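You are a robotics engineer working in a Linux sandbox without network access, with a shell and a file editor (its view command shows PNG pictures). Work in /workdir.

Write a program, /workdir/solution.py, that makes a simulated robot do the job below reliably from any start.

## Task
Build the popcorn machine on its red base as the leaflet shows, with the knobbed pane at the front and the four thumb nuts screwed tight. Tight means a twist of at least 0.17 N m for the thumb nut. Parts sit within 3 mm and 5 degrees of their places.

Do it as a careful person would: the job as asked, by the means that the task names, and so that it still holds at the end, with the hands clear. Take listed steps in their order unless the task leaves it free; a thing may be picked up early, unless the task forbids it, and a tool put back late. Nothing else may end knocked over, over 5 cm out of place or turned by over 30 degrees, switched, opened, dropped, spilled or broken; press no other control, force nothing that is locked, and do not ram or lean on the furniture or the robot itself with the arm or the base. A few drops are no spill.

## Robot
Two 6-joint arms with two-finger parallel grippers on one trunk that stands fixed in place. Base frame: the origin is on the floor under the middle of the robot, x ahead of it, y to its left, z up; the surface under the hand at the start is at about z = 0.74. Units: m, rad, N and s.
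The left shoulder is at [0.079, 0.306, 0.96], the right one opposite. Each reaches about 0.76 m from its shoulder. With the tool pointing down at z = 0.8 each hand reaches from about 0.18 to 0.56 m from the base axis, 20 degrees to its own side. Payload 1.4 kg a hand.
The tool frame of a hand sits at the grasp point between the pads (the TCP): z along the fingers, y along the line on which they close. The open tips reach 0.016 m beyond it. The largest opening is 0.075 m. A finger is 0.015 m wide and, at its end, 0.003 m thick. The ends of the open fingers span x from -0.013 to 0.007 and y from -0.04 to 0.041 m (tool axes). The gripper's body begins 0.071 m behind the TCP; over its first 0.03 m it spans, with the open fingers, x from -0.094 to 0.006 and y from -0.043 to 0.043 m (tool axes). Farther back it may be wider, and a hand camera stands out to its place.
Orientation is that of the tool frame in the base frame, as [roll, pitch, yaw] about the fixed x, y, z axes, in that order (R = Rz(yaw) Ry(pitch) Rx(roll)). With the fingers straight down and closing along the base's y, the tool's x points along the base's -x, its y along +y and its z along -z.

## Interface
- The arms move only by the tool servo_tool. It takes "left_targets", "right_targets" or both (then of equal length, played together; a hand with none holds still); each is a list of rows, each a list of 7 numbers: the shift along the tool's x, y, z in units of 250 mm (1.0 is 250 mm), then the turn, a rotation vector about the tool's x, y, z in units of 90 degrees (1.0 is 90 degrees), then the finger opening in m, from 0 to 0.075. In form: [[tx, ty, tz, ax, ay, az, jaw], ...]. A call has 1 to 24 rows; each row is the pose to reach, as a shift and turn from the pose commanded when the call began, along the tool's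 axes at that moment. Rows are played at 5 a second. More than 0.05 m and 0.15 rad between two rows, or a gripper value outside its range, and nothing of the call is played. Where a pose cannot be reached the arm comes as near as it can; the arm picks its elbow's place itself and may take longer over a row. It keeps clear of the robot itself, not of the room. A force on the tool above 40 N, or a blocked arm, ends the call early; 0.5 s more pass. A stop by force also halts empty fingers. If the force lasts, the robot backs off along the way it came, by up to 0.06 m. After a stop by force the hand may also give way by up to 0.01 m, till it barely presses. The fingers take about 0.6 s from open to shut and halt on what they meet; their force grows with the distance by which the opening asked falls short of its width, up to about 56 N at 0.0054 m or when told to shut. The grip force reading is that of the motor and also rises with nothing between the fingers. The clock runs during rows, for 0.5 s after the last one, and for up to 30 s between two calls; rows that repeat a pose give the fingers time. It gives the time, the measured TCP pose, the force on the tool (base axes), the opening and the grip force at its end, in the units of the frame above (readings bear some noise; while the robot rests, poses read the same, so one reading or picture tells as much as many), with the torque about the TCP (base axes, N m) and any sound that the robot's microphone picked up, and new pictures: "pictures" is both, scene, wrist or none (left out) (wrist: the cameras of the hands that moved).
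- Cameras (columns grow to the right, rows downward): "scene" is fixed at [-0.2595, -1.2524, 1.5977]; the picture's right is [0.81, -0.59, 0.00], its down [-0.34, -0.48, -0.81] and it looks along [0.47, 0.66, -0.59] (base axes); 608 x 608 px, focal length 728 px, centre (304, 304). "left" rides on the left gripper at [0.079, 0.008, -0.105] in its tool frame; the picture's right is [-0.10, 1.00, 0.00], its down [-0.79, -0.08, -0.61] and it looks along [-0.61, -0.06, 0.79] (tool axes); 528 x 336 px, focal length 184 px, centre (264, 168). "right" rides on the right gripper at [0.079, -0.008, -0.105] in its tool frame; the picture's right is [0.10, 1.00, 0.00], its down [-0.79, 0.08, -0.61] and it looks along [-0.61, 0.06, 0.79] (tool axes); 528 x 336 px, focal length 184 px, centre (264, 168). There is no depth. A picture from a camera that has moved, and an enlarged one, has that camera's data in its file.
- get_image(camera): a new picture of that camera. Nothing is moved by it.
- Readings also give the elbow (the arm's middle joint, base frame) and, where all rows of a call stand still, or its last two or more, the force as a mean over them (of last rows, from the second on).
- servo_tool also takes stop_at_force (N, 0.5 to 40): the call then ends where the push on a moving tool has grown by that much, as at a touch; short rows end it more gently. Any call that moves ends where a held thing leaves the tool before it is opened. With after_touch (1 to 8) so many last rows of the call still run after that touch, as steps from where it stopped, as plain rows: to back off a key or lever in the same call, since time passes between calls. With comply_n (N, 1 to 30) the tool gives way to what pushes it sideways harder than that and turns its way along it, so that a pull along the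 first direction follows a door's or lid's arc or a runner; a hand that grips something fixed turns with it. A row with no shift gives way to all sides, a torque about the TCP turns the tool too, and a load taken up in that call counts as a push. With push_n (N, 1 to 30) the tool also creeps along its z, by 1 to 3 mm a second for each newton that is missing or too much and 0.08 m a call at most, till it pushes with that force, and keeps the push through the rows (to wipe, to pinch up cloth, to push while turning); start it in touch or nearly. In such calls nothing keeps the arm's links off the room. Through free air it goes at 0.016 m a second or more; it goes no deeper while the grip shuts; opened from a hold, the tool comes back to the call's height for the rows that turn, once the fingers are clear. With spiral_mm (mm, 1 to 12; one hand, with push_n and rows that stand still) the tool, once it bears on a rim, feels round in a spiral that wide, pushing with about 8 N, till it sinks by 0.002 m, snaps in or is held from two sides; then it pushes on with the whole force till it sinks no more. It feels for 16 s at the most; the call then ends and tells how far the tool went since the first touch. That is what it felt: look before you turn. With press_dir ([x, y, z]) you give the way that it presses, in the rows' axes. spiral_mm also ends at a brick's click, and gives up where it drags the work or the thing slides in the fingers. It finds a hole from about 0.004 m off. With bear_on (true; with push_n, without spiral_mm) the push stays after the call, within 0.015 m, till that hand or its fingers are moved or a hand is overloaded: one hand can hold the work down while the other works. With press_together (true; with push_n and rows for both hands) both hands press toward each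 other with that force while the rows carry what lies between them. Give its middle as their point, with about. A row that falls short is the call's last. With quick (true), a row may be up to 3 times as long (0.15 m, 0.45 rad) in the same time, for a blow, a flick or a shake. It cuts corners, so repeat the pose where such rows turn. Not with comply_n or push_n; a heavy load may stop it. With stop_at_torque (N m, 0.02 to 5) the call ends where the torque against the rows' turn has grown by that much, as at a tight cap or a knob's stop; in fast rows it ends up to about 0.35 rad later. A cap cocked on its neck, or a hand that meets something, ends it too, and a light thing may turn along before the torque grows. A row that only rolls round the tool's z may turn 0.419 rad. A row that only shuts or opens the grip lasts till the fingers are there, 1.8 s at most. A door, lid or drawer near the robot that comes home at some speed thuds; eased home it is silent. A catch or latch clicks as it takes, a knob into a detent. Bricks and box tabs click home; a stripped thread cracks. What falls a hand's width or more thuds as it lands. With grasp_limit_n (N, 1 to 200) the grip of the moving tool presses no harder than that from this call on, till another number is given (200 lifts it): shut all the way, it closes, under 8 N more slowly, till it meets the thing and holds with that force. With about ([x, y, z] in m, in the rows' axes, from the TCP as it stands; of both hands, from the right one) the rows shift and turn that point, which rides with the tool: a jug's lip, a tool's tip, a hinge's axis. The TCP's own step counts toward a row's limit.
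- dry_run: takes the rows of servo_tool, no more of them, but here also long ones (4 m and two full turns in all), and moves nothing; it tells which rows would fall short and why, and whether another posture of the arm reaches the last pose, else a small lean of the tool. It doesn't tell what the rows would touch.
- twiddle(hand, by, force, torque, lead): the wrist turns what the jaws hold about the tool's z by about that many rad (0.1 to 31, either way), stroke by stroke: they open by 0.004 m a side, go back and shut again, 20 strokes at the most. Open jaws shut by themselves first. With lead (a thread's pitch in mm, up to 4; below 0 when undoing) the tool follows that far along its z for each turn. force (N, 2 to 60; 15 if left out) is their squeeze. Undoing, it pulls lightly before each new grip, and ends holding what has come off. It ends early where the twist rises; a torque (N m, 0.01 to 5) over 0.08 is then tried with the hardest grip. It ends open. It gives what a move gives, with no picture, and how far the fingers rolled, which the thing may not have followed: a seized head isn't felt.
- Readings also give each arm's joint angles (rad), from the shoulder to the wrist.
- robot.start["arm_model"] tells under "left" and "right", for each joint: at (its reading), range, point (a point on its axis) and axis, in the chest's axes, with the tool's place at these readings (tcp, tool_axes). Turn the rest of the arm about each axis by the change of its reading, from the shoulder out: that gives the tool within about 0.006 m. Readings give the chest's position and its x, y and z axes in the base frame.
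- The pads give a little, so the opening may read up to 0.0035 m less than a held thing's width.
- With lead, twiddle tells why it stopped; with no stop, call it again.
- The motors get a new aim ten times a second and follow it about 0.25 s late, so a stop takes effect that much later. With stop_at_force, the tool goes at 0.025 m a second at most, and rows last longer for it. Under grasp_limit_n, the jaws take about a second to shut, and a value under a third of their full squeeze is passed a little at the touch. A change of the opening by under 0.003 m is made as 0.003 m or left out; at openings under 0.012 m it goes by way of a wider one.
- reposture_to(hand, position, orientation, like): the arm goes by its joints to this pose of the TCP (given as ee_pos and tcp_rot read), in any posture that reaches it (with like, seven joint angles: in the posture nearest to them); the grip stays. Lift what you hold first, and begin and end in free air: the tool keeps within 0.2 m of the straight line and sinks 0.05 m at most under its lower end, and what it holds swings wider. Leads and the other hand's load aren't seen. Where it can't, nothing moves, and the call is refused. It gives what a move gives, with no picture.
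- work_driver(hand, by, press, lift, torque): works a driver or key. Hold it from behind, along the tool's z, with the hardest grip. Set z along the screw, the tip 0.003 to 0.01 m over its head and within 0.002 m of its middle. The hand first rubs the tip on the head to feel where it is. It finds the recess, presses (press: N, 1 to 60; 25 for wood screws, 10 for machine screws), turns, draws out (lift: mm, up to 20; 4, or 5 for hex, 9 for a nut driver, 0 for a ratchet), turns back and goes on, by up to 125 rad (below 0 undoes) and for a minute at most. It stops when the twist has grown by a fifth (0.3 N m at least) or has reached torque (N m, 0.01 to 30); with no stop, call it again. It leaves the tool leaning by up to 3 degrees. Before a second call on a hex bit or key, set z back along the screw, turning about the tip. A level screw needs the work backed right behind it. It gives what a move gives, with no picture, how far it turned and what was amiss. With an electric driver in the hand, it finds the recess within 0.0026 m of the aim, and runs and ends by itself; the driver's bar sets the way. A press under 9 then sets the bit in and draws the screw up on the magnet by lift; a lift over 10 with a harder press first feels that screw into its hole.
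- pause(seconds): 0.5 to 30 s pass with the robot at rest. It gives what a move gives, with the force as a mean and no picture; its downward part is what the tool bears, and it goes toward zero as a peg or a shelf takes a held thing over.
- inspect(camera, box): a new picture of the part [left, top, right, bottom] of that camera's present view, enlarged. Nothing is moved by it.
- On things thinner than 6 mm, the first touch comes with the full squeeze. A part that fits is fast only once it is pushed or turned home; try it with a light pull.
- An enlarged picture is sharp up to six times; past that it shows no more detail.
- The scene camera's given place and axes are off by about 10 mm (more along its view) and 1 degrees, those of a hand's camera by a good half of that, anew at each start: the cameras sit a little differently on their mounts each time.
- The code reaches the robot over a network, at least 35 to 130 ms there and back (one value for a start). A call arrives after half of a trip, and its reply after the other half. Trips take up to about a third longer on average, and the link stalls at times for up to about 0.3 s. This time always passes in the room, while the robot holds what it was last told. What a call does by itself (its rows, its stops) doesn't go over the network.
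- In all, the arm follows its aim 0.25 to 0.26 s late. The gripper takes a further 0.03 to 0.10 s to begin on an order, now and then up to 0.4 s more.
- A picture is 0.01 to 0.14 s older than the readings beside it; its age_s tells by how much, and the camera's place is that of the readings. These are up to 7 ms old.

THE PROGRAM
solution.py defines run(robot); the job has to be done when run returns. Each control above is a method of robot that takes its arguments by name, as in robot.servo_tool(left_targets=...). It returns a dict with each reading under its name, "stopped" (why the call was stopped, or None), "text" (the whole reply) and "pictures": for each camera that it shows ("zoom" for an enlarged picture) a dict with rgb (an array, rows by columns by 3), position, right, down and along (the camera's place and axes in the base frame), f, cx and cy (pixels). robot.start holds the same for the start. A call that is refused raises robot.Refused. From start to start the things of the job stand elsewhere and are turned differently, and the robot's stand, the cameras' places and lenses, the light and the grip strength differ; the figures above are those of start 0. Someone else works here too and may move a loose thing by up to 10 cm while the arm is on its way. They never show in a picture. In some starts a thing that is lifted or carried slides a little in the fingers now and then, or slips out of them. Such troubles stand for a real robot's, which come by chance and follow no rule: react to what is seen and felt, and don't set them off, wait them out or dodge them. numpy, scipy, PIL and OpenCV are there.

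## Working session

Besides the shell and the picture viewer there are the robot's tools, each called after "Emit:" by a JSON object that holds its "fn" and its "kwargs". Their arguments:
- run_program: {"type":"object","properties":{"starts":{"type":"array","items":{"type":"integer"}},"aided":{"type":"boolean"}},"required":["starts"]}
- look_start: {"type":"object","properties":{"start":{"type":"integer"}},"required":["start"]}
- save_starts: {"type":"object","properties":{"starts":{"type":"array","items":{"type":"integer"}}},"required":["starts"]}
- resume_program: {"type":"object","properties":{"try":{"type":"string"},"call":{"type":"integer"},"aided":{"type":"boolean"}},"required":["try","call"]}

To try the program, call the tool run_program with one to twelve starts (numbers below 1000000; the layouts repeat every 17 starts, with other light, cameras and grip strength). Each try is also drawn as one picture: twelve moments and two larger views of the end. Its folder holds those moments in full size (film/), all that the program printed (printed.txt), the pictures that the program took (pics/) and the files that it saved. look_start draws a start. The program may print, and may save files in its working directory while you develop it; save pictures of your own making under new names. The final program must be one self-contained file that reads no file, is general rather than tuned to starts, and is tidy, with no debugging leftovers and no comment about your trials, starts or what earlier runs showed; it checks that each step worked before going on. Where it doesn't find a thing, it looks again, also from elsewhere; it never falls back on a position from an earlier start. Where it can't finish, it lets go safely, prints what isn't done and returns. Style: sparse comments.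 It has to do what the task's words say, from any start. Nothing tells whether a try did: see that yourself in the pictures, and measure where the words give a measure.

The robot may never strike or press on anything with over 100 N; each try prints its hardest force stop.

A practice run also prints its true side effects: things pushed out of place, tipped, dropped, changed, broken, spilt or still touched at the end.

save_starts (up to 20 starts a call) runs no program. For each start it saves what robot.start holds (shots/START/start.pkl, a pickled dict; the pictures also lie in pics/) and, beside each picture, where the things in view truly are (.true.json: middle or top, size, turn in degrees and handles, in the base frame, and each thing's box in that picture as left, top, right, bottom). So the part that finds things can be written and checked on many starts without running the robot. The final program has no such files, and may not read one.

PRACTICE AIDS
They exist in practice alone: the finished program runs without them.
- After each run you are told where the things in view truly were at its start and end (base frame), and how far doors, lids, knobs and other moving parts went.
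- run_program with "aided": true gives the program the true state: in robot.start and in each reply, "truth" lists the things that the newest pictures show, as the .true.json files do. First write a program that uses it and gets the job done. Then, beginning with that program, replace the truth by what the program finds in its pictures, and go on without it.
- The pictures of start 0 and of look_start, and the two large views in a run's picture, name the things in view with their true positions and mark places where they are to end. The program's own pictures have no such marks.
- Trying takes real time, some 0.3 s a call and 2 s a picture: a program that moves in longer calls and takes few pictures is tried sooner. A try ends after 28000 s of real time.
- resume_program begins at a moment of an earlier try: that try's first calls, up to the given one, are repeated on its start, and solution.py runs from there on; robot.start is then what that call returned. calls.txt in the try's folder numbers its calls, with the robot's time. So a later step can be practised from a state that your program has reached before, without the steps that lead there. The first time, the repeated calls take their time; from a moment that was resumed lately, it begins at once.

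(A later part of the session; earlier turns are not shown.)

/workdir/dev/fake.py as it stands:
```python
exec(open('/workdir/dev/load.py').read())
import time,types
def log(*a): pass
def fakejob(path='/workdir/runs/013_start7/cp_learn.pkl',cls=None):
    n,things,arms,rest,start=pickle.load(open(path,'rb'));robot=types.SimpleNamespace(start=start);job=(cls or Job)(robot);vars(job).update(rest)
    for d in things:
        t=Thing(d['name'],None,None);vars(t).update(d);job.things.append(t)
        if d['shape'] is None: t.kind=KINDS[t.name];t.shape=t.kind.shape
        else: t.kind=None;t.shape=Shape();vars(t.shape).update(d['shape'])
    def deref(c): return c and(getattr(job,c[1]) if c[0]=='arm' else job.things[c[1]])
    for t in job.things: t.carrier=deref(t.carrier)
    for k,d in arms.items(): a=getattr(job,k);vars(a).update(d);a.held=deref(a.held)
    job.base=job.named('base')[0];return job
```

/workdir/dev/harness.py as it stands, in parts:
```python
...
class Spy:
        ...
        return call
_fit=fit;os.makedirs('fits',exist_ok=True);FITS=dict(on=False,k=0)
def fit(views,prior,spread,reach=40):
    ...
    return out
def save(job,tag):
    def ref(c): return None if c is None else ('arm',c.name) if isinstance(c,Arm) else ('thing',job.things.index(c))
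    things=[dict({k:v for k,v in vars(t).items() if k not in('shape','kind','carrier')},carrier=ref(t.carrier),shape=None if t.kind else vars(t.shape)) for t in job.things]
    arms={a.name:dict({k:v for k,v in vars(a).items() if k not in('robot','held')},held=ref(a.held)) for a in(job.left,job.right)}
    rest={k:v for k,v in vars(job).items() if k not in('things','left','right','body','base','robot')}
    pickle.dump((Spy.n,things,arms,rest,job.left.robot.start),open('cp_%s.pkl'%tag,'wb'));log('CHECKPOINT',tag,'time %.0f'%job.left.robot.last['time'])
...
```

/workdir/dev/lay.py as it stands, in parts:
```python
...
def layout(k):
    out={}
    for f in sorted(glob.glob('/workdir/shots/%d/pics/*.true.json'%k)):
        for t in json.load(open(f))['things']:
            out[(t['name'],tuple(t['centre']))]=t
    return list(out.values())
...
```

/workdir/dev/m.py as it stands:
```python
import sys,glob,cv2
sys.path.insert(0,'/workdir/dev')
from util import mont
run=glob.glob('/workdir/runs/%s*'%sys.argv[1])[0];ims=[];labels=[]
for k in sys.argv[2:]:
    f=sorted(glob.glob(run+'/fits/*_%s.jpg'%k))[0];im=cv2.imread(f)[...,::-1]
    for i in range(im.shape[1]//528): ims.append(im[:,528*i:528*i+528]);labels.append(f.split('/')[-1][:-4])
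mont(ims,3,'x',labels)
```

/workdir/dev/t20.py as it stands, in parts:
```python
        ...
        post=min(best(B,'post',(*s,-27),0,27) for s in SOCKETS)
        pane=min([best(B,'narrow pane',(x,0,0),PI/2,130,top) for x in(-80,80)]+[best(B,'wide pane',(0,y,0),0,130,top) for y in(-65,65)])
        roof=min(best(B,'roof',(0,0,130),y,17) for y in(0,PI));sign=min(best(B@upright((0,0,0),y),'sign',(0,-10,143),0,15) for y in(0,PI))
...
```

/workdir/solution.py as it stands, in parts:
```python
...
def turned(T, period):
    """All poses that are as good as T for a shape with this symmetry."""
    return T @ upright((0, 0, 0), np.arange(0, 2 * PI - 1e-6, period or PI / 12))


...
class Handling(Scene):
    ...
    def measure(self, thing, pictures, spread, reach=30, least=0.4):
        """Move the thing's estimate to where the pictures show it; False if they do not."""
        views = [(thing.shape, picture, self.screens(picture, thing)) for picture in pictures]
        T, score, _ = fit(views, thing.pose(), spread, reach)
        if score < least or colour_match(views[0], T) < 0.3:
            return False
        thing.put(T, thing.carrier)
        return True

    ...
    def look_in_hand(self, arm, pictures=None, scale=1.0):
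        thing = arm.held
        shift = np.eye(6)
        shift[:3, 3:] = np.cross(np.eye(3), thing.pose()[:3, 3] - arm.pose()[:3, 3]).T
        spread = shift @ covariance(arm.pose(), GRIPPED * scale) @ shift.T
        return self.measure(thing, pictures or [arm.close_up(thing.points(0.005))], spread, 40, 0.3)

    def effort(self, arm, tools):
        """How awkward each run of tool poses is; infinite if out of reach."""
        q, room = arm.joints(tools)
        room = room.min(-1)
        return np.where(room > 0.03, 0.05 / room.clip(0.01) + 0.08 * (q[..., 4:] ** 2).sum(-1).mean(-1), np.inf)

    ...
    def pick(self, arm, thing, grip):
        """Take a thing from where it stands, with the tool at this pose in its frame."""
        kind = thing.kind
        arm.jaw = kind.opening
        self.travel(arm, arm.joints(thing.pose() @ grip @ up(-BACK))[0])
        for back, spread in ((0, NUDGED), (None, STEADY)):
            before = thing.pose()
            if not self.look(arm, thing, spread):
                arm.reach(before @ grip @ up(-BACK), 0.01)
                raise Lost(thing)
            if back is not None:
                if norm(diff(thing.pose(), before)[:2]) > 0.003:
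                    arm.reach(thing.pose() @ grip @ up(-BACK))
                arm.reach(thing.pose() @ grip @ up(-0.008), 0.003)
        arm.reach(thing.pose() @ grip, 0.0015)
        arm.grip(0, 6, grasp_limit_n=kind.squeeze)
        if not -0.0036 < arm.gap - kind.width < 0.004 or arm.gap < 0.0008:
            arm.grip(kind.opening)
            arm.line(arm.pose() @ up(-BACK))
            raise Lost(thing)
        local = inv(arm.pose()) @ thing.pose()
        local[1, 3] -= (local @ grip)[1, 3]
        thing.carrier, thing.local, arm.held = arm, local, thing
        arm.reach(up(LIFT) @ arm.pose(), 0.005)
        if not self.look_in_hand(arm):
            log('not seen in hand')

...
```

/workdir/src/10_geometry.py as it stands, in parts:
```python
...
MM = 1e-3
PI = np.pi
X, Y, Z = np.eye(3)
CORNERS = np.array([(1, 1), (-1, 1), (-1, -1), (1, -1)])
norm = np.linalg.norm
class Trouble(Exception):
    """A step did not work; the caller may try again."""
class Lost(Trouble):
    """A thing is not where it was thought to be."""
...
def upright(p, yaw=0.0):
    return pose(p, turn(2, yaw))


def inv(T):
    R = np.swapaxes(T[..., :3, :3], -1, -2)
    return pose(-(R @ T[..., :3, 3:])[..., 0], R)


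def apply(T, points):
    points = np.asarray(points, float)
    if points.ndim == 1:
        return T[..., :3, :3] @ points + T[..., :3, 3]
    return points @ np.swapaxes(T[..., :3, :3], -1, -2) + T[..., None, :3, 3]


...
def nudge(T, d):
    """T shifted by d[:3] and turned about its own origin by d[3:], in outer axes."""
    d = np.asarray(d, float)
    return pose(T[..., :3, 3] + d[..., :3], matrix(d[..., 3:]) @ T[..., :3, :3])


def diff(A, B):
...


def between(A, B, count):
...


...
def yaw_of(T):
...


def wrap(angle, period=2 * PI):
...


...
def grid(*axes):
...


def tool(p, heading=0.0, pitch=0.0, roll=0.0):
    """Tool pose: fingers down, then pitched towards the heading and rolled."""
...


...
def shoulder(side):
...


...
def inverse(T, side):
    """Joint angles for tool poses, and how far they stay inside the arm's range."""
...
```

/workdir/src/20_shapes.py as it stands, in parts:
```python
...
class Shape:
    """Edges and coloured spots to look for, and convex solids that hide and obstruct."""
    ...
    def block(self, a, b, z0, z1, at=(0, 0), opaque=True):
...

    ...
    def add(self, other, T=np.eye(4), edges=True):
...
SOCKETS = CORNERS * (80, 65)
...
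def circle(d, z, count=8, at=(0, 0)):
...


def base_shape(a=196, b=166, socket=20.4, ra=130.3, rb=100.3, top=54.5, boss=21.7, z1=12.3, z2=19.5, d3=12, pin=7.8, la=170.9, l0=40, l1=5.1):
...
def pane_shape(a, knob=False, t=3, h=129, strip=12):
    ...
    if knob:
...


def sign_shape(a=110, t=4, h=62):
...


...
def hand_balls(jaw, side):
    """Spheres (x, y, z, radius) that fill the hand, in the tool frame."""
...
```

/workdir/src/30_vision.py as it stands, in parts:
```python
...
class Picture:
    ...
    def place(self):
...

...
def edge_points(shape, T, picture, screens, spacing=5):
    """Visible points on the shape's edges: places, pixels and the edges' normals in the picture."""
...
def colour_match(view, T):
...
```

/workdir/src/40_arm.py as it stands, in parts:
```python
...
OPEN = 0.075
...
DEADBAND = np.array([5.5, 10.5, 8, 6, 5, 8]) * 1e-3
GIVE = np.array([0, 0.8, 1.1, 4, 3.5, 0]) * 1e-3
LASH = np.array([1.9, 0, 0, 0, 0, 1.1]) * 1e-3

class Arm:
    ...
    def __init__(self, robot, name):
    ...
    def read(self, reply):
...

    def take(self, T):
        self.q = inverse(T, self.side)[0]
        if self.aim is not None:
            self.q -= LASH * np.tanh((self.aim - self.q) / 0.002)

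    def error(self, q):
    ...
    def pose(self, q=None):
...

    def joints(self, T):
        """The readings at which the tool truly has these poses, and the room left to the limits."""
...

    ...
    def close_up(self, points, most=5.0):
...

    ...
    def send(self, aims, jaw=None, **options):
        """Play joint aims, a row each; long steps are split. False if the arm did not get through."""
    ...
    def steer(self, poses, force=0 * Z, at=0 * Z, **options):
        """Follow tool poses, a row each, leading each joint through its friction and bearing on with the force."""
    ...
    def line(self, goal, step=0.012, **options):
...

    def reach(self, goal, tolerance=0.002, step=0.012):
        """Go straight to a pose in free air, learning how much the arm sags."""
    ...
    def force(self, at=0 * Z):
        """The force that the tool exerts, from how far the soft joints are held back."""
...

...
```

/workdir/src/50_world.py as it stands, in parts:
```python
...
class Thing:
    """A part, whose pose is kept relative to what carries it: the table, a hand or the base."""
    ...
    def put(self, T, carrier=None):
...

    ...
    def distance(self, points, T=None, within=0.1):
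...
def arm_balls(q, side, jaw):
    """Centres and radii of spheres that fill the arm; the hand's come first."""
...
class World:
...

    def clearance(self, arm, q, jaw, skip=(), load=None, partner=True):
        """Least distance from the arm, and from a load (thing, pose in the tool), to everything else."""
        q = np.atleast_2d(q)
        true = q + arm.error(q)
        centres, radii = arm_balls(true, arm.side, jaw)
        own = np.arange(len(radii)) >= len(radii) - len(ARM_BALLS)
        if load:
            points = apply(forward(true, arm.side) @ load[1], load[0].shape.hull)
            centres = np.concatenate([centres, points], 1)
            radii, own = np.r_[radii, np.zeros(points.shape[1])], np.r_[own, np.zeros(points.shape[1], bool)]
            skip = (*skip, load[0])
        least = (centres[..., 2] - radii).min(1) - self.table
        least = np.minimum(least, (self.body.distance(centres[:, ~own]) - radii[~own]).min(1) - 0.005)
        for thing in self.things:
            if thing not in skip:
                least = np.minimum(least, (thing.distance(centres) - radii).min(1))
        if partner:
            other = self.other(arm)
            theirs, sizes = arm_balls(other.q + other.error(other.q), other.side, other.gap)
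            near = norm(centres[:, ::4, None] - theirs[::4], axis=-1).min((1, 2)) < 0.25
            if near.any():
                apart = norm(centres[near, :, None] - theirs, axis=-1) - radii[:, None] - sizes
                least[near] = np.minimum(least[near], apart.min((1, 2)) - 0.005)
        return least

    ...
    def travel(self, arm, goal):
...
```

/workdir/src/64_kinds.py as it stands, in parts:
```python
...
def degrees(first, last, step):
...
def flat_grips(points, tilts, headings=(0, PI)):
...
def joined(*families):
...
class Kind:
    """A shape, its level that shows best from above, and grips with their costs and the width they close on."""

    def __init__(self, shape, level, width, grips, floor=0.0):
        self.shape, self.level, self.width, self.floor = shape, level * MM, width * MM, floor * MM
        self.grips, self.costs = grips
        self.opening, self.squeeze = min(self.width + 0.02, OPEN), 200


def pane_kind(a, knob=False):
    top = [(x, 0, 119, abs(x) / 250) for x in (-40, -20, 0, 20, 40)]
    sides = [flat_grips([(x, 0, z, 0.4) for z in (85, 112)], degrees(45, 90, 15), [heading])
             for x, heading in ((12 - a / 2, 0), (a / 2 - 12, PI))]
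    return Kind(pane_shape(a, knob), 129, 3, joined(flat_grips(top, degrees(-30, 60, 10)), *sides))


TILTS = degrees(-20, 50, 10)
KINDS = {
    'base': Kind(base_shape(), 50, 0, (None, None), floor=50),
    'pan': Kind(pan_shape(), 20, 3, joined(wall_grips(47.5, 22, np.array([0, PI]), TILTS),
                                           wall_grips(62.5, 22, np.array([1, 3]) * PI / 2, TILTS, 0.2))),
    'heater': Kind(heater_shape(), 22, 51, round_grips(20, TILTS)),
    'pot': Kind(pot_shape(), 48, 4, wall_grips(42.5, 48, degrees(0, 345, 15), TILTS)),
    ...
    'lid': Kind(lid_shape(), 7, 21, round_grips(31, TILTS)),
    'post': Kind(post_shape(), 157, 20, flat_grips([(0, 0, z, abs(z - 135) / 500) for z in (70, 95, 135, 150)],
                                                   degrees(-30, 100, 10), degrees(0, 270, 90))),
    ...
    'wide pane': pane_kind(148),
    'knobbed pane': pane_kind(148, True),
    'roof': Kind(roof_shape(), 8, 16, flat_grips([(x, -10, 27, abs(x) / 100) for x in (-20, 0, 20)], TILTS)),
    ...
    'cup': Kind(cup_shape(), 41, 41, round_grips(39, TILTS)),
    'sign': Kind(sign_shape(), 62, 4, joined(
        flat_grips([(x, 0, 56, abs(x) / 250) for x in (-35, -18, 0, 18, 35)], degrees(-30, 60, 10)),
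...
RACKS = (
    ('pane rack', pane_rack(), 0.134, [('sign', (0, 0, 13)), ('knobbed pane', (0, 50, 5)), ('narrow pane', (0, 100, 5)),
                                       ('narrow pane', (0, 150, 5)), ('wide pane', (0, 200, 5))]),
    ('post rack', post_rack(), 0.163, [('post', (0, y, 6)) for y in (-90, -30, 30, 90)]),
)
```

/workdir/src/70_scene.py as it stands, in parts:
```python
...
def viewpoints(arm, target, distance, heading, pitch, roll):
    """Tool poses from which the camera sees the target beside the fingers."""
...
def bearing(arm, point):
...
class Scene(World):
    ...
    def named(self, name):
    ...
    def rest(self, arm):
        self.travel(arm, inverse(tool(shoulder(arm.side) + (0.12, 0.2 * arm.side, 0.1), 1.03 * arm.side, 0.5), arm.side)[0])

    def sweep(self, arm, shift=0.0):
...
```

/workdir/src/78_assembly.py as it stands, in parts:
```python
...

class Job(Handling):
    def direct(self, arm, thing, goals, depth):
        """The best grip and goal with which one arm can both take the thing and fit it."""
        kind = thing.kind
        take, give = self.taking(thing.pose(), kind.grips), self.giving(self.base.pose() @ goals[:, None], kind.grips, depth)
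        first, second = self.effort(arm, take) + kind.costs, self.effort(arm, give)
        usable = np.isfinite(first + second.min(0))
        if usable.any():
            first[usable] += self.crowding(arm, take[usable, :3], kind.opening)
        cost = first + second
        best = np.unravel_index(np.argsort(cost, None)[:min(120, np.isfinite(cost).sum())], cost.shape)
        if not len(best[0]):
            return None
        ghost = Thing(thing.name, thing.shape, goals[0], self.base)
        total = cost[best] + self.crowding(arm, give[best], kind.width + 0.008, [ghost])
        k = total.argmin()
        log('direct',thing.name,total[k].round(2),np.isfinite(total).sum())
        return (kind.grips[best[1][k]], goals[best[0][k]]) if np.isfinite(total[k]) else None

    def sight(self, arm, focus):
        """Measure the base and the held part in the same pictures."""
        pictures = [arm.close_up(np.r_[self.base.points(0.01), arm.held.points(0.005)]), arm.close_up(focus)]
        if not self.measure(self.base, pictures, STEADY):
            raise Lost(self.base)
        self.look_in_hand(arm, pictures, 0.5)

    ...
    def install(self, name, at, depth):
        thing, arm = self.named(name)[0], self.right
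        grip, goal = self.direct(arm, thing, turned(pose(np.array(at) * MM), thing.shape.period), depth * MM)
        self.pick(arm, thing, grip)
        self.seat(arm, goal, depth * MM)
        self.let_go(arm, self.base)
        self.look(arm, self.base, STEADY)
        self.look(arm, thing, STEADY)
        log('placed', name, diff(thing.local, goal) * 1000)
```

```bash
cd /workdir
python - <<'E'
p='/workdir/src/40_arm.py';s=open(p).read()
s=s.replace("""            self.q -= LASH * np.tanh((self.aim - self.q) / 0.002)
""","""            lag = self.aim - self.q
            self.q -= LASH * np.tanh(lag / 0.002) + BEND * (lag - lag.clip(-DEADBAND, DEADBAND))
""")
s=s.replace("""LASH = np""","""BEND = np.array([0.08, 0.07, 0.09, 0.04, 0.035, 0.03])
LASH = np""",1)
open(p,'w').write(s)
p='/workdir/src/64_kinds.py';s=open(p).read()
s=s.replace("""TILTS = degrees""","""def socket_grips():
    walls = [([(i * 94.1, j * 65, -8, 0) for i, j in CORNERS], (-PI / 2, PI / 2)), ([(i * 80, j * 79.1, -8, 0) for i, j in CORNERS], (0, PI))]
    poses, costs = joined(*(flat_grips(points, degrees(14, 34, 10), headings) for points, headings in walls))
    return poses @ pose((0.001, 0, -0.016)), costs


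TILTS = degrees""")
s=s.replace("Kind(base_shape(), 50, 0, (None, None), floor=50)","Kind(base_shape(), 50, 7.8, socket_grips(), floor=50)")
s=s.replace("self.width + 0.02, OPEN","self.width + 0.018, OPEN")
open(p,'w').write(s)
E
cat > src/74_handling.py <<'E'
# ---------------------------------------------------------------- looking, picking up and putting down

STEADY = np.array([0.0015] * 3 + [0.004] * 3)
NUDGED = np.array([0.006, 0.006, 0.002, 0.006, 0.006, 0.08])
GRIPPED = np.array([0.004, 0.0015, 0.004, 0.04, 0.12, 0.04])
LIFT, BACK = 0.04, 0.055


def up(height):
    return pose(np.asarray(height)[..., None] * Z)


def spun(angle):
    return upright((0, 0, 0), angle)


def turned(T, period):
    """All poses that are as good as T for a shape with this symmetry."""
    return T @ spun(np.arange(0, 2 * PI - 1e-6, period or PI / 12))


def covariance(T, spread, origin):
    """Spreads along the axes of T and about its origin, as the covariance of a pose at another origin."""
    R = np.kron(np.eye(2), T[:3, :3])
    R[:3, 3:] = np.cross(T[:3, :3].T, origin - T[:3, 3]).T
    return R @ np.diag(np.square(spread)) @ R.T


def cheapest(costs, count):
    return np.unravel_index(np.argsort(costs, None)[:min(count, np.isfinite(costs).sum())], costs.shape)


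def taking(T, grips):
    at = T @ grips
    return np.stack([at @ up(-BACK), at @ up(-BACK / 2), at, up(LIFT) @ at], -3)


def giving(T, grips, depth):
    at = T @ grips
    return np.stack([up(depth + 0.02) @ at, up(depth / 2) @ at, at, at @ up(-0.035)], -3)


class Handling(Scene):
    """Looks at single parts, picks them up and lets them go."""

    def measure(self, thing, pictures, spread, reach=30, least=0.4):
        """Move the thing's estimate to where the pictures show it; False if they do not."""
        views, prior = [(thing.shape, picture, self.screens(picture, thing)) for picture in pictures], thing.pose()
        spread = np.diag(np.square(spread)) if np.ndim(spread) == 1 else spread
        T, score, _ = fit(views, prior, spread / 9, reach // 2)
        for step in [0 * Z[0] * np.ones(6), *self.random.multivariate_normal(np.zeros(6), spread, 4)]:
            other, better, _ = fit(views, nudge(prior, step), spread, reach)
            if better > score + 0.03:
                T, score = other, better
            if score > 0.6:
                break
        seen(thing, views, T, prior, score)
        if score < least or colour_match(views[0], T) < 0.3:
            return False
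        thing.put(T, thing.carrier)
        return True

    def look(self, arm, thing, spread=NUDGED):
        return self.measure(thing, [arm.close_up(thing.points(0.012))], spread, 50)

    def look_at_held(self, arm, holder, pictures=None, scale=1.0):
        thing = holder.held
        spread = covariance(holder.pose(), GRIPPED * scale + (arm is not holder) * STEADY * 2, thing.pose()[:3, 3])
        return self.measure(thing, pictures or [arm.close_up(thing.points(0.008))], spread, 40, 0.3)

    def view(self, arm, target, distance=0.24):
        """Take the camera to where it looks down on a place."""
        draw = self.random.uniform
        pitch = draw(-0.4, 0.7, 600)
        T = viewpoints(arm, target, draw(0.9, 1.25, 600) * distance, bearing(arm, target) + draw(-1, 1, 600), pitch, draw(-0.8, 0.8, 600))
        q = arm.joints(T)[0]
        best = cheapest(self.effort(arm, T[:, None]) + 0.4 * norm(q - arm.q, axis=1) + pitch, 60)[0]
        best = best[self.clearance(arm, q[best], arm.jaw) > 0.025]
        if not len(best):
            raise Trouble('no view for the %s arm' % arm.name)
        self.travel(arm, q[best[0]])

    def effort(self, arm, tools):
        """How awkward each run of tool poses is; infinite if out of reach."""
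        q, room = arm.joints(tools)
        room = room.min(-1)
        return np.where(room > 0.03, 0.05 / room.clip(0.01) + 0.08 * (q[..., 4:] ** 2).sum(-1).mean(-1), np.inf)

    def crowding(self, arm, tools, jaw, skip=(), extra=()):
        """A cost for each run of tool poses that passes close to things; infinite if the hand would touch."""
        q, least = arm.joints(tools)[0], np.zeros(0)
        if len(q):
            least = self.clearance(arm, q.reshape(-1, 6), jaw, skip, partner=False, extra=extra).reshape(q.shape[:-1]).min(-1)
        return np.where(least > 0.0002, 0.001 / (least.clip(0) + 0.002), np.inf)

    def grasp(self, arm, thing, grip):
        """Close the hand on a thing, with the tool at this pose in the thing's frame."""
        kind, holder = thing.kind, thing.carrier if isinstance(thing.carrier, Arm) else None
        arm.jaw = kind.opening
        self.travel(arm, arm.joints(thing.pose() @ grip @ up(-BACK))[0])
        for back, spread in ((BACK, NUDGED), (0.008, 2 * STEADY)):
            arm.reach(thing.pose() @ grip @ up(-back), 0.004)
            before = thing.pose()
            if not (self.look_at_held(arm, holder) if holder else self.look(arm, thing, spread)):
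                arm.line(before @ grip @ up(-BACK))
                raise Lost(thing)
            if norm(diff(thing.pose() @ grip, before @ grip)[:3]) > 0.003:
                arm.reach(thing.pose() @ grip @ up(-back), 0.004)
        arm.reach(thing.pose() @ grip, 0.002)
        arm.grip(0, 6, grasp_limit_n=kind.squeeze)
        if not -0.0036 < arm.gap - kind.width < 0.004 or arm.gap < 0.0008:
            arm.grip(kind.opening)
            arm.line(arm.pose() @ up(-BACK))
            raise Lost(thing)
        local = inv(arm.pose()) @ thing.pose()
        local[1, 3] -= (local @ grip)[1, 3]
        thing.carrier, thing.local, arm.held = arm, local, thing

    def pick(self, arm, thing, grip):
        self.grasp(arm, thing, grip)
        arm.reach(up(LIFT) @ arm.pose(), 0.005)
        if not self.look_at_held(arm, arm):
            log('not seen in hand')

    def let_go(self, arm, carrier=None):
        thing = arm.held
        if thing.carrier is arm:
            thing.put(thing.pose(), carrier)
        arm.held, arm.sag = None, 0 * arm.sag
        arm.send([arm.q] * 4, arm.gap + 0.01)
        arm.line(arm.pose() @ up(-0.035))

    def set_down(self, arm, T):
        thing = arm.held
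        self.travel(arm, arm.joints(up(LIFT) @ T @ inv(thing.local))[0])
        arm.reach(up(0.01) @ T @ inv(thing.local), 0.003)
        arm.line(up(-0.002) @ T @ inv(thing.local), 0.004, force=-1.5 * Z, at=thing.local[:3, 3])
        self.let_go(arm)
        thing.put(upright((*thing.pose()[:2, 3], T[2, 3]), yaw_of(thing.pose())))


E
cat > src/76_moving.py <<'E'
# ---------------------------------------------------------------- bringing things within reach

TRAIL = 0.19


def hand_gap(first, second, jaw):
    """Least distance between the left hand at each first pose and the right hand at each second pose."""
    left, right = hand_balls(jaw, 1), hand_balls(jaw, -1)
    a, b = apply(first, left[:, :3]), apply(second, right[:, :3])
    return np.array([(norm(points[:, None] - b[:, None], axis=-1) - left[:, 3:] - right[:, 3]).min((1, 2)) for points in a])


class Moving(Handling):
    """Chooses grips, passes parts from hand to hand and draws heavy things nearer."""

    def take_costs(self, arm, thing, wanted=0.0):
        """For each grip, the cost of taking the thing from where it is."""
        kind = thing.kind
        runs = taking(thing.pose(), kind.grips)
        costs = self.effort(arm, runs) + kind.costs
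        usable = np.isfinite(costs + wanted)
        costs[usable] += self.crowding(arm, runs[usable, :3], kind.opening)
        return costs

    def give_costs(self, thing, goals, depth, wanted=0.0):
        """For each grip, the cost of fitting the thing with the right hand, and the best of the goals."""
        kind = thing.kind
        runs = giving(self.base.pose() @ goals[:, None], kind.grips, depth)
        rough = self.effort(self.right, runs) + kind.costs
        costs = np.full(rough.shape, np.inf)
        best = cheapest(rough + wanted, 160)
        for k in set(best[0]):
            mine = best[1][best[0] == k]
            ghost, jaw = Thing(thing.name, thing.shape, goals[k], self.base), kind.width + 0.01
            costs[k, mine] = rough[k, mine] + np.maximum(self.crowding(self.right, runs[k, mine, :2], jaw, [thing]),
                                                         self.crowding(self.right, runs[k, mine, 2:], jaw, [thing], [ghost]))
        return costs.min(0), goals[costs.argmin(0)]

    def fetch(self, thing, goals, depth):
        """Get the thing into the right hand, held so that it can be fitted; gives the goal to use."""
        kind, right = thing.kind, self.right
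        for _ in range(3):
            take = self.take_costs(right, thing)
            give, goal = self.give_costs(thing, goals, depth, take)
            k = (take + give).argmin()
            log('direct', thing.name, (take + give)[k].round(2))
            if (take + give)[k] < (1.6 if kind.passable else np.inf):
                self.rest(self.left)
                self.pick(right, thing, kind.grips[k])
                return goal[k]
            ideal, ideal_goal = self.give_costs(thing, goals, depth)
            plan = kind.passable and self.plan_pass(thing, ideal)
            if plan and plan[0] < (take + give)[k] + 1.0:
                self.hand_over(thing, *plan[1:])
                return ideal_goal[plan[3]]
            if np.isfinite((take + give)[k]):
                self.rest(self.left)
                self.pick(right, thing, kind.grips[k])
                return goal[k]
            self.relay(thing, ideal)
        raise Trouble('the %s could not be brought within reach' % thing.name)

    def plan_pass(self, thing, give):
        """Cost, meeting pose and both grips for passing a thing from the left hand to the right."""
        kind, take = thing.kind, self.take_costs(self.left, thing)
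        (firsts,), (seconds,) = cheapest(take, 24), cheapest(give, 24)
        if not len(firsts) or not len(seconds):
            return None
        x, y, z, yaw = grid((0.3, 0.36, 0.42), (-0.04, 0.02, 0.08), (0.17, 0.21, 0.25), degrees(0, 345, 15))
        meetings = upright(np.c_[x, y, self.table + z], yaw)
        apart = np.min([hand_gap(kind.grips[firsts] @ up(-a), kind.grips[seconds] @ up(-b), kind.opening)
                        for a, b in ((0, 0), (0.035, 0), (0, BACK / 2), (0, BACK))], 0)
        left = self.effort(self.left, taking(meetings[:, None], kind.grips[firsts])[..., 1:3, :, :]) + take[firsts]
        right = self.effort(self.right, taking(meetings[:, None], kind.grips[seconds])[..., (0, 2), :, :]) + give[seconds]
        costs = left[:, :, None] + right[:, None] + np.where(apart > 0.008, 0.01 / apart.clip(0.001), np.inf)
        for m, i, j in zip(*cheapest(costs, 400)):
            runs = taking(meetings[m], kind.grips[[firsts[i], seconds[j]]])[:, (0, 2)]
            q, other = self.left.joints(runs[0])[0], self.right.joints(runs[1])[0]
            balls = [arm_balls(angles, side, kind.opening) for angles, side in ((q[1], 1), (other[1], -1))]
            if ((norm(balls[0][0][:, None] - balls[1][0], axis=-1) - balls[0][1][:, None] - balls[1][1]).min() > 0.006
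                    and self.clearance(self.left, q, kind.opening, load=(thing, inv(kind.grips[firsts[i]])), partner=False)[1] > 0.03
                    and self.clearance(self.right, other, kind.opening, [thing], partner=False).min() > 0.03):
                log('pass', costs[m, i, j].round(2), apart[i, j].round(3), meetings[m][:3, 3] * 1000, kind.grips[firsts[i]][:3, 3] * 1000, kind.grips[seconds[j]][:3, 3] * 1000)
                return costs[m, i, j], meetings[m], firsts[i], seconds[j]
        return None

    def hand_over(self, thing, meeting, first, second):
        left, right = self.left, self.right
        self.rest(right)
        self.pick(left, thing, thing.kind.grips[first])
        self.travel(left, left.joints(meeting @ inv(thing.local))[0])
        left.reach(meeting @ inv(thing.local), 0.005)
        self.look_at_held(left, left)
        self.grasp(right, thing, thing.kind.grips[second])
        self.let_go(left)
        self.rest(left)
        if not self.look_at_held(right, right):
            log('not seen in hand')

    def free_spots(self, thing, keep_off=()):
        """Upright poses at which the thing could stand on the table, and the room round each."""
        hull = thing.shape.hull
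        radius = norm(hull[:, :2], axis=1).max()
        points = grid(np.arange(self.table_edge + radius + 0.01, 0.6, 0.025), np.arange(-0.6, 0.2, 0.025), [self.table + 0.01]).T
        room = np.min([other.distance(points) for other in (*self.things, *keep_off) if other is not thing], 0) - radius
        return pose(points - 0.01 * Z)[room > 0.012], room[room > 0.012]

    def relay(self, thing, give=None, keep_off=()):
        """Set the thing down where it is out of the way and the right hand can take it well."""
        kind, plans = thing.kind, []
        spots, room = self.free_spots(thing, keep_off)
        order = np.argsort(norm(spots[:, :2, 3] - (0.38, -0.3), axis=1) + 0.002 / room)[:25]
        spots = (spots[order, None] @ spun(degrees(0, 330, 30))).reshape(-1, 4, 4)
        (seconds,) = cheapest(kind.costs if give is None else give, 30)
        onward = self.effort(self.right, taking(spots[:, None], kind.grips[seconds])).min(1) + np.repeat(0.005 / room[order], 12)
        for arm in (self.right, self.left):
            take = self.take_costs(arm, thing)
            (firsts,) = cheapest(take, 12)
            runs = taking(spots[:, None], kind.grips[firsts])
            costs = self.effort(arm, runs) + take[firsts] + onward[:, None]
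            best = cheapest(costs, 40)
            costs = costs[best] + self.crowding(arm, runs[best], kind.opening, [thing])
            plans += [(cost, arm, kind.grips[firsts[k]], spots[s]) for cost, s, k in zip(costs, *best) if np.isfinite(cost)]
        if not plans:
            raise Trouble('no way was found to move the %s' % thing.name)
        _, arm, grip, spot = min(plans, key=lambda plan: plan[0])
        log('relay', thing.name, arm.name, spot[:3, 3] * 1000)
        self.rest(self.other(arm))
        self.pick(arm, thing, grip)
        self.set_down(arm, spot)

    def misplacement(self, T):
        """How far a pose of the base is from those at which the right arm can do all the work; under 1 will do."""
        offset = T[..., :2, 3] - shoulder(-1)[:2]
        askew = abs(wrap(yaw_of(T) - np.arctan2(offset[..., 1], offset[..., 0]), PI))
        return np.max([abs(askew - 0.79) / 0.2, abs(norm(offset, axis=-1) - 0.345) / 0.05,
                       (self.table_edge + 0.115 - T[..., 0, 3]) / 0.045], 0)

    def plan_drag(self, count=4000, steps=24):
        """A grip on the base, and the poses through which it trails behind the hand."""
        base, arm, draw = self.base, self.right, self.random.uniform
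        riders = [thing for thing in self.things if thing is base or thing.carrier is base]
        take = self.take_costs(arm, base)
        if not np.isfinite(take).any():
            raise Trouble('the base is out of reach')
        chosen = self.random.choice(cheapest(take, 12)[0], count)
        grips = base.kind.grips[chosen]
        hitch = grips[:, :3, 3] * (1, 1, 0)
        length, swing = draw(0.03, 0.32, count), np.linspace(draw(-1.7, 1.7, count), draw(-1.7, 1.7, count), steps).T
        yaw = yaw_of(base.pose()) + np.c_[0 * length, np.cumsum(np.sin(swing), 1) * length[:, None] / steps / TRAIL]
        way = yaw[:, :-1] + np.arctan2(hitch[:, 1], hitch[:, 0])[:, None] + swing
        walked = np.cumsum(np.dstack([np.cos(way), np.sin(way), 0 * way]), 1) * length[:, None, None] / steps
        hand = apply(base.pose(), hitch)[:, None] + np.concatenate([0 * walked[:, :1], walked], 1)
        paths = upright(hand, yaw) @ pose(-hitch)[:, None]
        costs = self.misplacement(paths[:, -1]) + length + 0.2 * (swing ** 2).mean(1) + 0.5 * take[chosen]
        (best,) = cheapest(costs, 150)
        paths, grips, costs = paths[best], grips[best], costs[best]
        costs += 0.5 * self.effort(arm, paths[:, ::3] @ grips[:, None]) + 20 * (self.table_edge + 0.07 - paths[..., 0, 3].min(1)).clip(0)
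        loose = [thing for thing in self.things if thing.name in ('nut', 'cup')]
        swept = {thing: np.min([base.distance(thing.points(), T).min() for T in path[::3]]) for path in paths[:1] for thing in ()}
        gaps = {thing: self.footprint_gap(paths, thing) for thing in self.things if thing not in riders}
        for thing, gap in gaps.items():
            costs += 0.25 * (gap < 0.025) if thing in loose else (0.025 - gap[:]).clip(0) * 30 + 3 * (gap < min(0.004, self.footprint_gap(paths[:1, :1], thing)[0] - 0.001))
        (best,) = cheapest(costs, 25)
        runs = paths[best, ::4] @ grips[best, None]
        costs = costs[best] + 0.5 * self.crowding(arm, runs, 0.008, riders + loose)
        if not np.isfinite(costs).any():
            raise Trouble('no way was found to draw the base nearer')
        k = best[costs.argmin()]
        log('drag plan', costs.min().round(2), paths[k, -1][:3, 3] * 1000, self.misplacement(paths[k, -1]), [(t.name, (g[k] * 1000).round()) for t, g in gaps.items() if g[k] < 0.03])
        return grips[k], paths[k], [thing for thing in loose if gaps[thing][k] < 0.025]

    def footprint_gap(self, paths, thing):
        """For each path of the base, how near it comes to the thing, seen from above."""
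        points = np.unique((thing.points()[::6, :2] / 0.004).round(), axis=0) * 0.004
        local = abs(apply(inv(paths[:, ::2]), np.c_[points, 0 * points[:, 0]])[..., :2]) - (0.098, 0.089)
        return (norm(local.clip(0), axis=-1) + local.max(-1).clip(None, 0)).min((1, 2))

    def drag(self, grip, path):
        """Pinch the wall of a socket, take part of the weight and draw the base along."""
        arm, base, at = self.right, self.base, 0.012 * Z
        self.grasp(arm, base, grip)
        tools = up(0.002) @ path @ inv(path[0]) @ arm.pose()
        along = np.r_[0, np.cumsum(norm(np.diff(tools[:, :3, 3], axis=0), axis=1))]
        pull, done = np.zeros(3), 0
        for stroke in range(int(along[-1] / 0.015) + 8):
            done += norm(tools[done:done + 12, :2, 3] - arm.pose()[:2, 3], axis=1).argmin()
            twist = diff(arm.pose(), tools[done])[5]
            log('drag', done, pull, (diff(arm.pose(), tools[done]) * 1000), arm.gap)
            if along[-1] - along[done] < 0.004 or abs(twist) > 0.2 or arm.gap < 0.004:
                break
            pull = arm.force(at) * (1, 1, 0)
            pull = pull * min(1, 17 / (norm(pull) + 1e-6)) + Z * min(4 + 3 * stroke, 9)
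            ahead = np.searchsorted(along, along[done] + 0.022).clip(0, len(along) - 1)
            if not arm.steer(between(tools[done], tools[ahead], 5), pull, at):
                break
        arm.steer([arm.pose()] * 4, pull * np.linspace(0.75, 0, 4)[:, None], at)
        T = base.pose()
        self.let_go(arm)
        base.put(upright((*T[:2, 3], path[0, 2, 3]), yaw_of(T)))

    def bring_base(self):
        for _ in range(6):
            if self.misplacement(self.base.pose()) < 1:
                return
            grip, path, in_the_way = self.plan_drag()
            for thing in in_the_way:
                self.relay(thing, keep_off=[Thing('way', Shape().block(230, 210, -50, 0), T) for T in path[::4]])
            self.drag(grip, path)
            self.view(self.right, self.base.pose()[:3, 3], 0.28)
            if not self.look(self.right, self.base, 2 * NUDGED):
                raise Lost(self.base)
            log('base', self.base.pose()[:3, 3] * 1000, self.misplacement(self.base.pose()), diff(self.base.pose(), path[-1]) * 1000)
        raise Trouble('the base could not be drawn nearer')


E
python - <<'E'
p='/workdir/src/76_moving.py';s=open(p).read()
s=s.replace("        swept = {thing: np.min([base.distance(thing.points(), T).min() for T in path[::3]]) for path in paths[:1] for thing in ()}\n","")
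open(p,'w').write(s)
p='/workdir/src/74_handling.py';s=open(p).read()
s=s.replace("[0 * Z[0] * np.ones(6), ","[np.zeros(6), ")
open(p,'w').write(s)
p='/workdir/src/50_world.py';s=open(p).read()
s=s.replace("load=None, partner=True):","load=None, partner=True, extra=()):").replace("""        for thing in self.things:
            if thing not in skip:""","""        for thing in (*self.things, *extra):
            if thing not in skip:""")
s=s.replace("""        if partner:
""","""        if partner:
""")
open(p,'w').write(s)
p='/workdir/src/64_kinds.py';s=open(p).read()
s=s.replace("def __init__(self, shape, level, width, grips, floor=0.0):","def __init__(self, shape, level, width, grips, floor=0.0, passable=False):")
s=s.replace("self.opening, self.squeeze = min(self.width + 0.018, OPEN), 200","self.opening, self.squeeze, self.passable = min(self.width + 0.018, OPEN), 200, level > 60")
s=s.replace(", floor=0.0, passable=False):",", floor=0.0):")
open(p,'w').write(s)
p='/workdir/src/70_scene.py';s=open(p).read()
s=s.replace("""        self.travel(arm, inverse(tool(shoulder(arm.side) + (0.12, 0.2 * arm.side, 0.1), 1.03 * arm.side, 0.5), arm.side)[0])
""","""        q = inverse(tool(shoulder(arm.side) + (0.12, 0.2 * arm.side, 0.1), 1.03 * arm.side, 0.5), arm.side)[0]
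        if norm(q - arm.q) > 0.1:
            self.travel(arm, q)
""")
open(p,'w').write(s)
p='/workdir/dev/harness.py';s=open(p).read()
a=s.index("_fit=fit;");b=s.index("def save(")
s=s[:a]+'''os.makedirs('fits',exist_ok=True);FITS=dict(on=True,k=0)
def seen(thing,views,T,prior,score):
    FITS['k']+=1;name='%04d_%d'%(Spy.n,FITS['k']);ims=[]
    log('   fit',name,thing.name,'%.2f'%score,'%.2f'%colour_match(views[0],T),diff(T,prior)*1000)
    if not FITS['on']: return
    for shape,p,screens in views:
        im=p.rgb.copy()
        for u,v in edge_points(shape,T,p,screens,6)[1]: cv2.circle(im,(int(u*16),int(v*16)),9,(0,255,255),-1,cv2.LINE_AA,4)
        ims.append(im[::-1,::-1,::-1])
    cv2.imwrite('fits/%s.jpg'%name,np.hstack(ims))
    pickle.dump((thing.name,T,prior,score,[(p.rgb,p.f,p.centre,p.T,p.tool,p.jaw,p.arm.grey,[(s.solids,s.opaque,T,g) for s,T,g in sc]) for _,p,sc in views]),open('fits/%s.pkl'%name,'wb'))
'''+s[b:]
open(p,'w').write(s)
p='/workdir/src/78_assembly.py';s=open(p).read()
a=s.index("    def direct(");b=s.index("    def sight(")
s=s[:a]+s[b:]
s=s.replace("class Job(Handling)","class Job(Moving)").replace("self.look_in_hand(arm, pictures, 0.5)","self.look_at_held(arm, arm, pictures, 0.7)")
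s=s.replace("""        grip, goal = self.direct(arm, thing, turned(pose(np.array(at) * MM), thing.shape.period), depth * MM)
        self.pick(arm, thing, grip)
""","""        goal = self.fetch(thing, turned(pose(np.array(at) * MM), thing.shape.period), depth * MM)
""")
open(p,'w').write(s)
E
cat > dev/t21.py <<'E'
exec(open('/workdir/dev/fake.py').read())
from lay import layout
def log(*a): print('   ',*a)
np.set_printoptions(precision=1)
job=fakejob('/workdir/runs/020_start7/cp_lid.pkl')
t=time.time();job.plan_drag();print(time.time()-t)
E
python dev/t21.py
```

```text
Traceback (most recent call last):
  File "/workdir/dev/t21.py", line 6, in <module>
    t=time.time();job.plan_drag();print(time.time()-t)
                  ~~~~~~~~~~~~~^^
  File "/workdir/src/76_moving.py", line 145, in plan_drag
    raise Trouble('the base is out of reach')
Trouble: the base is out of reach
```

```bash
cd /workdir; python - <<'E'
p='/workdir/src/76_moving.py';s=open(p).read()
s=s.replace("costs[usable] += self.crowding(arm, runs[usable, :3], kind.opening)","costs[usable] += self.crowding(arm, runs[usable, :3], kind.opening, [thing] * (thing is self.base))")
open(p,'w').write(s)
E
cat >> dev/t21.py <<'E'
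g,path,way=job.plan_drag();job.base.put(path[-1])
print(g[:3,3]*1000,np.degrees(yaw_of(path[[0,-1]])),[t.name for t in way])
for name,at,yaw,depth in [('post',(*s,-27),0,27) for s in SOCKETS[:1]]+[('knobbed pane',(0,-65,0),0,130),('narrow pane',(80,0,0),PI/2,130),('wide pane',(0,65,0),0,130),('roof',(0,0,130),0,17),('sign',(0,-10,143),0,15),('nut',(80,65,138),0,9),('cup',(0,36,123),0,15)]:
    for thing in job.named(name):
        t=time.time();goals=turned(upright(np.array(at)*MM,yaw),thing.shape.period)
        take=job.take_costs(job.right,thing);give,_=job.give_costs(thing,goals,depth*MM,take);ideal,_=job.give_costs(thing,goals,depth*MM)
        print(name,thing.pose()[:2,3]*1000,'take %.2f direct %.2f ideal %.2f left %.2f'%(take.min(),(take+give).min(),ideal.min(),job.take_costs(job.left,thing).min()))
        if thing.kind.passable: job.plan_pass(thing,ideal)
        print('   t %.1f'%(time.time()-t))
E
python dev/t21.py
```

```text
    drag plan 0.88 [ 412.5 -237.5  787.9] 0.2597525849570659 [('pane rack', np.float64(19.0)), ('cup', np.float64(29.0))]
0.3370227813720703
    drag plan 1.0 [ 413.4 -241.7  787.9] 0.2625136585485943 [('pane rack', np.float64(19.0))]
[ 87.4 -79.1   6.2] [-109.6 -124.7] []
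post [624.8 198.2] take inf direct inf ideal 0.30 left inf
   t 0.2
post [564.8 199.2] take inf direct inf ideal 0.30 left 0.39
   t 0.9
post [504.8 200.2] take inf direct inf ideal 0.30 left 0.25
   t 2.0
post [444.8 201.2] take 0.66 direct 1.24 ideal 0.30 left 0.23
   t 1.4
knobbed pane [479.2  41.6] take 0.52 direct 1.00 ideal 0.47 left 0.49
    pass 3.32 0.012 [300.   80.  907.6] [  0.   0. 119.] [ 40.   0. 119.]
   t 1.1
narrow pane [529.2  40.5] take 0.63 direct 1.22 ideal 0.45 left 0.82
   t 0.6
narrow pane [579.2  39.4] take 1.20 direct 2.03 ideal 0.45 left inf
   t 0.1
wide pane [629.1  38.4] take 2.01 direct inf ideal 0.59 left inf
   t 0.1
roof [ 605.4 -598.4] take 0.85 direct 1.42 ideal 0.49 left inf
   t 0.0
sign [429.2  42.7] take 0.50 direct 0.97 ideal 0.46 left 0.43
   t 0.9
nut [328.6 119.9] take 0.57 direct 0.92 ideal 0.28 left 0.44
   t 0.8
nut [357.9  61.8] take 0.56 direct 0.86 ideal 0.28 left 0.48
   t 1.0
nut [365.3 -11.3] take 0.52 direct 0.84 ideal 0.28 left 0.51
   t 0.9
nut [329.3 186.6] take 0.59 direct 0.94 ideal 0.28 left 0.44
   t 0.7
cup [339.1 -90.5] take 0.22 direct 0.59 ideal 0.33 left 0.30
   t 0.9
```

```bash
cd /workdir; python - <<'E'
p='/workdir/src/64_kinds.py';s=open(p).read()
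a=s.index("def pane_kind");b=s.index("def socket_grips")
s=s[:a]+'''def plate_grips(a, z, lower):
    """Grips on the top edge of an upright plate, and on its sides at these heights."""
    top = [(x, 0, z, abs(x) / 250) for x in np.linspace(12 - a / 2, a / 2 - 12, 7)]
    sides = [flat_grips([(x, 0, low, 0.4) for low in lower], degrees(45, 105, 15), [heading])
             for x, heading in ((10 - a / 2, 0), (a / 2 - 10, PI))]
    return joined(flat_grips(top, degrees(-30, 70, 10)), *sides)


def pane_kind(a, knob=False):
    return Kind(pane_shape(a, knob), 129, 3, plate_grips(a, 119, (70, 95, 115)))


'''+s[b:]
a=s.index("    'sign': Kind(");b=s.index("}\nRACKS")
s=s[:a]+"    'sign': Kind(sign_shape(), 62, 4, plate_grips(110, 56, [48])),\n"+s[b:]
s=s.replace("for z in (70, 95, 135, 150)]","for z in (70, 100, 130, 150)]").replace("abs(z - 135) / 500","abs(z - 130) / 500")
open(p,'w').write(s)
E
cat >> dev/fake.py <<'E'
from lay import layout
NAMES={'popcorn machine base':'base','steel pan':'pan','heater ring':'heater','popping pot':'pot','brass stirrer':'stirrer','popping pot lid':'lid','corner post':'post','serving pane':'knobbed pane','machine roof':'roof','popcorn sign':'sign','kernel cup':'cup'}
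def fakeworld(k):
    job=fakejob();job.things=[];job.table=.74
    for a in(job.left,job.right): a.offset=a.offset*0
    for t in layout(k):
        n=NAMES.get(t['name'],t['name']);c=t['centre'];yaw=np.radians(t['yaw'])
        if n=='sign':
            R=upright((c[0],c[1],.74),yaw)
            for (name,rack,_,slots),T in zip(RACKS,(R,upright((c[0]+.1,c[1]+.155,.74),yaw))):
                job.things.append(Thing(name,rack,T))
                for kind,at in slots: job.add(kind,T@pose(np.array(at)*MM))
            job.table_edge=c[0]-.138
        elif n in KINDS and 'pane' not in n and n!='post': job.add(n,upright((c[0],c[1],.74+KINDS[n].floor+.002*(n=='roof')),yaw))
    job.base=job.named('base')[0];return job
E
cat > dev/t22.py <<'E'
exec(open('/workdir/dev/fake.py').read())
np.set_printoptions(precision=1)
seen=set()
for k in range(17):
    job=fakeworld(k);out=[]
    for name,z,d in (('pan',-4,58.5),('heater',-1.5,56),('pot',20.5,34),('stirrer',23.5,31),('lid',64.5,4)):
        thing=job.named(name)[0];goals=turned(pose((0,0,z*MM)),thing.shape.period)
        take=job.take_costs(job.right,thing);give,goal=job.give_costs(thing,goals,d*MM,take);out.append('%s %.1f/%.1f'%(name,take.min(),(take+give).min()))
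        thing.carrier,thing.local=job.base,goals[0]
    try:
        if job.misplacement(job.base.pose())>=1:
            g,path,way=job.plan_drag();job.base.put(path[-1]);out.append('drag %.0f mis %.1f'%(norm(path[-1,:3,3]-path[0,:3,3])*1000,job.misplacement(path[-1])))
    except Trouble as e: out.append(str(e))
    thing=job.named('roof')[0];goals=turned(pose((0,0,.13)),thing.shape.period)
    take=job.take_costs(job.right,thing);give,goal=job.give_costs(thing,goals,17*MM,take);out.append('roof %.1f/%.1f'%(take.min(),(take+give).min()))
    print(k,' '.join(out))
    key=tuple(job.named('sign')[0].pose()[:2,3].round(2))
    if key in seen: continue
    seen.add(key);out=[]
    for name in('post','narrow pane','wide pane','knobbed pane','sign'):
        for thing in sorted(job.named(name),key=lambda t:t.pose()[0,3]):
            out.append('%s R%.1f L%.1f'%(name[:4],job.take_costs(job.right,thing).min(),job.take_costs(job.left,thing).min()));job.things.remove(thing)
    print('     ',np.array(key)*100,' | '.join(out))
E
python dev/t22.py
```

```text
0 pan 0.3/0.9 heater 0.3/0.6 pot 0.6/1.0 stirrer 0.3/0.6 lid 0.3/0.7 drag 114 mis 0.1 roof 0.6/2.7
      [33.  0.] post R0.4 L0.2 | post R0.5 L0.2 | post R0.6 L0.3 | post R0.7 L0.3 | narr R0.4 L0.4 | narr R0.5 L0.5 | wide R0.6 L0.6 | knob R0.3 L0.3 | sign R0.2 L0.2
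1 pan 0.3/0.8 heater 0.3/0.6 pot 0.3/0.7 stirrer 0.2/0.6 lid 0.3/0.8 drag 111 mis 0.2 roof 0.5/1.0
      [38. 10.] post R0.6 L0.2 | post R1.2 L0.2 | post Rinf L0.2 | post Rinf L0.3 | narr R0.6 L0.4 | narr R0.7 L0.6 | wide R1.1 L1.2 | knob R0.5 L0.3 | sign R0.4 L0.3
2 pan 0.3/0.8 heater 0.3/0.5 pot 0.3/0.7 stirrer 0.3/0.7 lid 0.3/0.7 drag 145 mis 0.1 roof 0.4/inf
3 pan 0.3/0.8 heater 0.3/0.5 pot 0.3/0.7 stirrer 0.3/0.8 lid 0.3/0.7 drag 110 mis 0.1 roof 1.0/1.7
      [33.  5.] post R0.5 L0.2 | post R0.6 L0.2 | post R0.7 L0.2 | post R0.9 L0.3 | narr R0.4 L0.4 | narr R0.5 L0.5 | wide R0.6 L0.6 | knob R0.3 L0.3 | sign R0.2 L0.2
4 pan 0.3/0.9 heater 0.3/0.6 pot 0.3/0.7 stirrer 0.2/0.6 lid 0.3/0.8 drag 115 mis 0.2 roof 0.7/1.2
      [38.  5.] post R0.5 L0.2 | post R0.7 L0.2 | post R0.9 L0.3 | post Rinf L0.3 | narr R0.5 L0.5 | narr R0.6 L0.6 | wide R0.9 L0.9 | knob R0.4 L0.4 | sign R0.3 L0.3
5 pan 0.3/1.0 heater 0.3/0.8 pot 0.4/0.8 stirrer 0.2/0.7 lid 0.3/0.9 drag 165 mis 0.4 roof 0.5/inf
6 pan 0.3/1.0 heater 0.3/0.8 pot 0.3/0.7 stirrer 0.3/0.7 lid 0.3/0.9 drag 145 mis 0.2 roof 0.5/inf
7 pan 0.3/1.1 heater 0.2/0.8 pot 0.5/0.9 stirrer 0.2/0.7 lid 0.3/0.9 drag 184 mis 0.1 roof 1.0/1.8
      [43.  5.] post R0.6 L0.2 | post R0.8 L0.2 | post R2.0 L0.3 | post Rinf L0.4 | narr R0.6 L0.6 | narr R0.9 L0.9 | wide R1.7 Linf | knob R0.5 L0.5 | sign R0.4 L0.3
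8 pan 0.4/0.8 heater 0.3/0.6 pot 0.4/0.7 stirrer 0.2/0.6 lid 0.3/0.7 drag 149 mis 0.1 roof 1.2/1.7
9 pan 0.3/0.8 heater 0.3/0.6 pot 0.4/0.9 stirrer 0.2/0.6 lid 0.3/0.7 drag 136 mis 0.1 roof 0.5/inf
10 pan 0.4/0.9 heater 0.3/0.6 pot 0.3/0.7 stirrer 0.9/1.4 lid 0.3/0.7 drag 110 mis 0.1 roof 0.6/1.2
11 pan 0.3/0.9 heater 0.3/0.7 pot 0.4/0.8 stirrer 0.2/0.6 lid 0.3/0.9 drag 134 mis 0.4 roof 0.5/inf
      [43. 10.] post R0.7 L0.2 | post Rinf L0.2 | post Rinf L0.3 | post Rinf L0.4 | narr R0.7 L0.6 | narr R1.1 L1.1 | wide R1.6 Linf | knob R0.6 L0.4 | sign R0.4 L0.3
12 pan 0.5/1.2 heater 0.3/0.8 pot 0.4/0.8 stirrer 0.2/0.7 lid 0.3/0.9 drag 188 mis 0.1 roof 0.6/inf
13 pan 0.3/1.0 heater 0.3/0.8 pot 0.3/0.8 stirrer 0.2/0.8 lid 0.3/0.9 drag 192 mis 0.3 roof 0.5/inf
14 pan 0.3/0.9 heater 0.3/0.6 pot 0.3/0.7 stirrer 0.2/0.6 lid 0.3/0.9 drag 134 mis 0.0 roof 0.6/1.1
15 pan 0.4/0.9 heater 0.3/0.6 pot 0.3/0.7 stirrer 0.2/0.5 lid 0.3/0.7 drag 186 mis 0.1 roof 0.6/1.2
      [38.  0.] post R0.5 L0.2 | post R0.6 L0.2 | post R0.7 L0.3 | post R0.8 L0.4 | narr R0.5 L0.5 | narr R0.6 L0.6 | wide R0.9 L0.9 | knob R0.4 L0.4 | sign R0.3 L0.3
16 pan 0.3/0.8 heater 0.3/0.7 pot inf/inf stirrer 0.2/0.6 lid 0.3/0.9 drag 168 mis 0.3 roof 0.4/inf
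      [38. 20.] post Rinf L0.2 | post Rinf L0.2 | post Rinf L0.2 | post Rinf L0.3 | narr R0.7 L0.4 | narr R0.9 L0.7 | wide R1.3 Linf | knob R0.6 L0.4 | sign R0.5 L0.3
```

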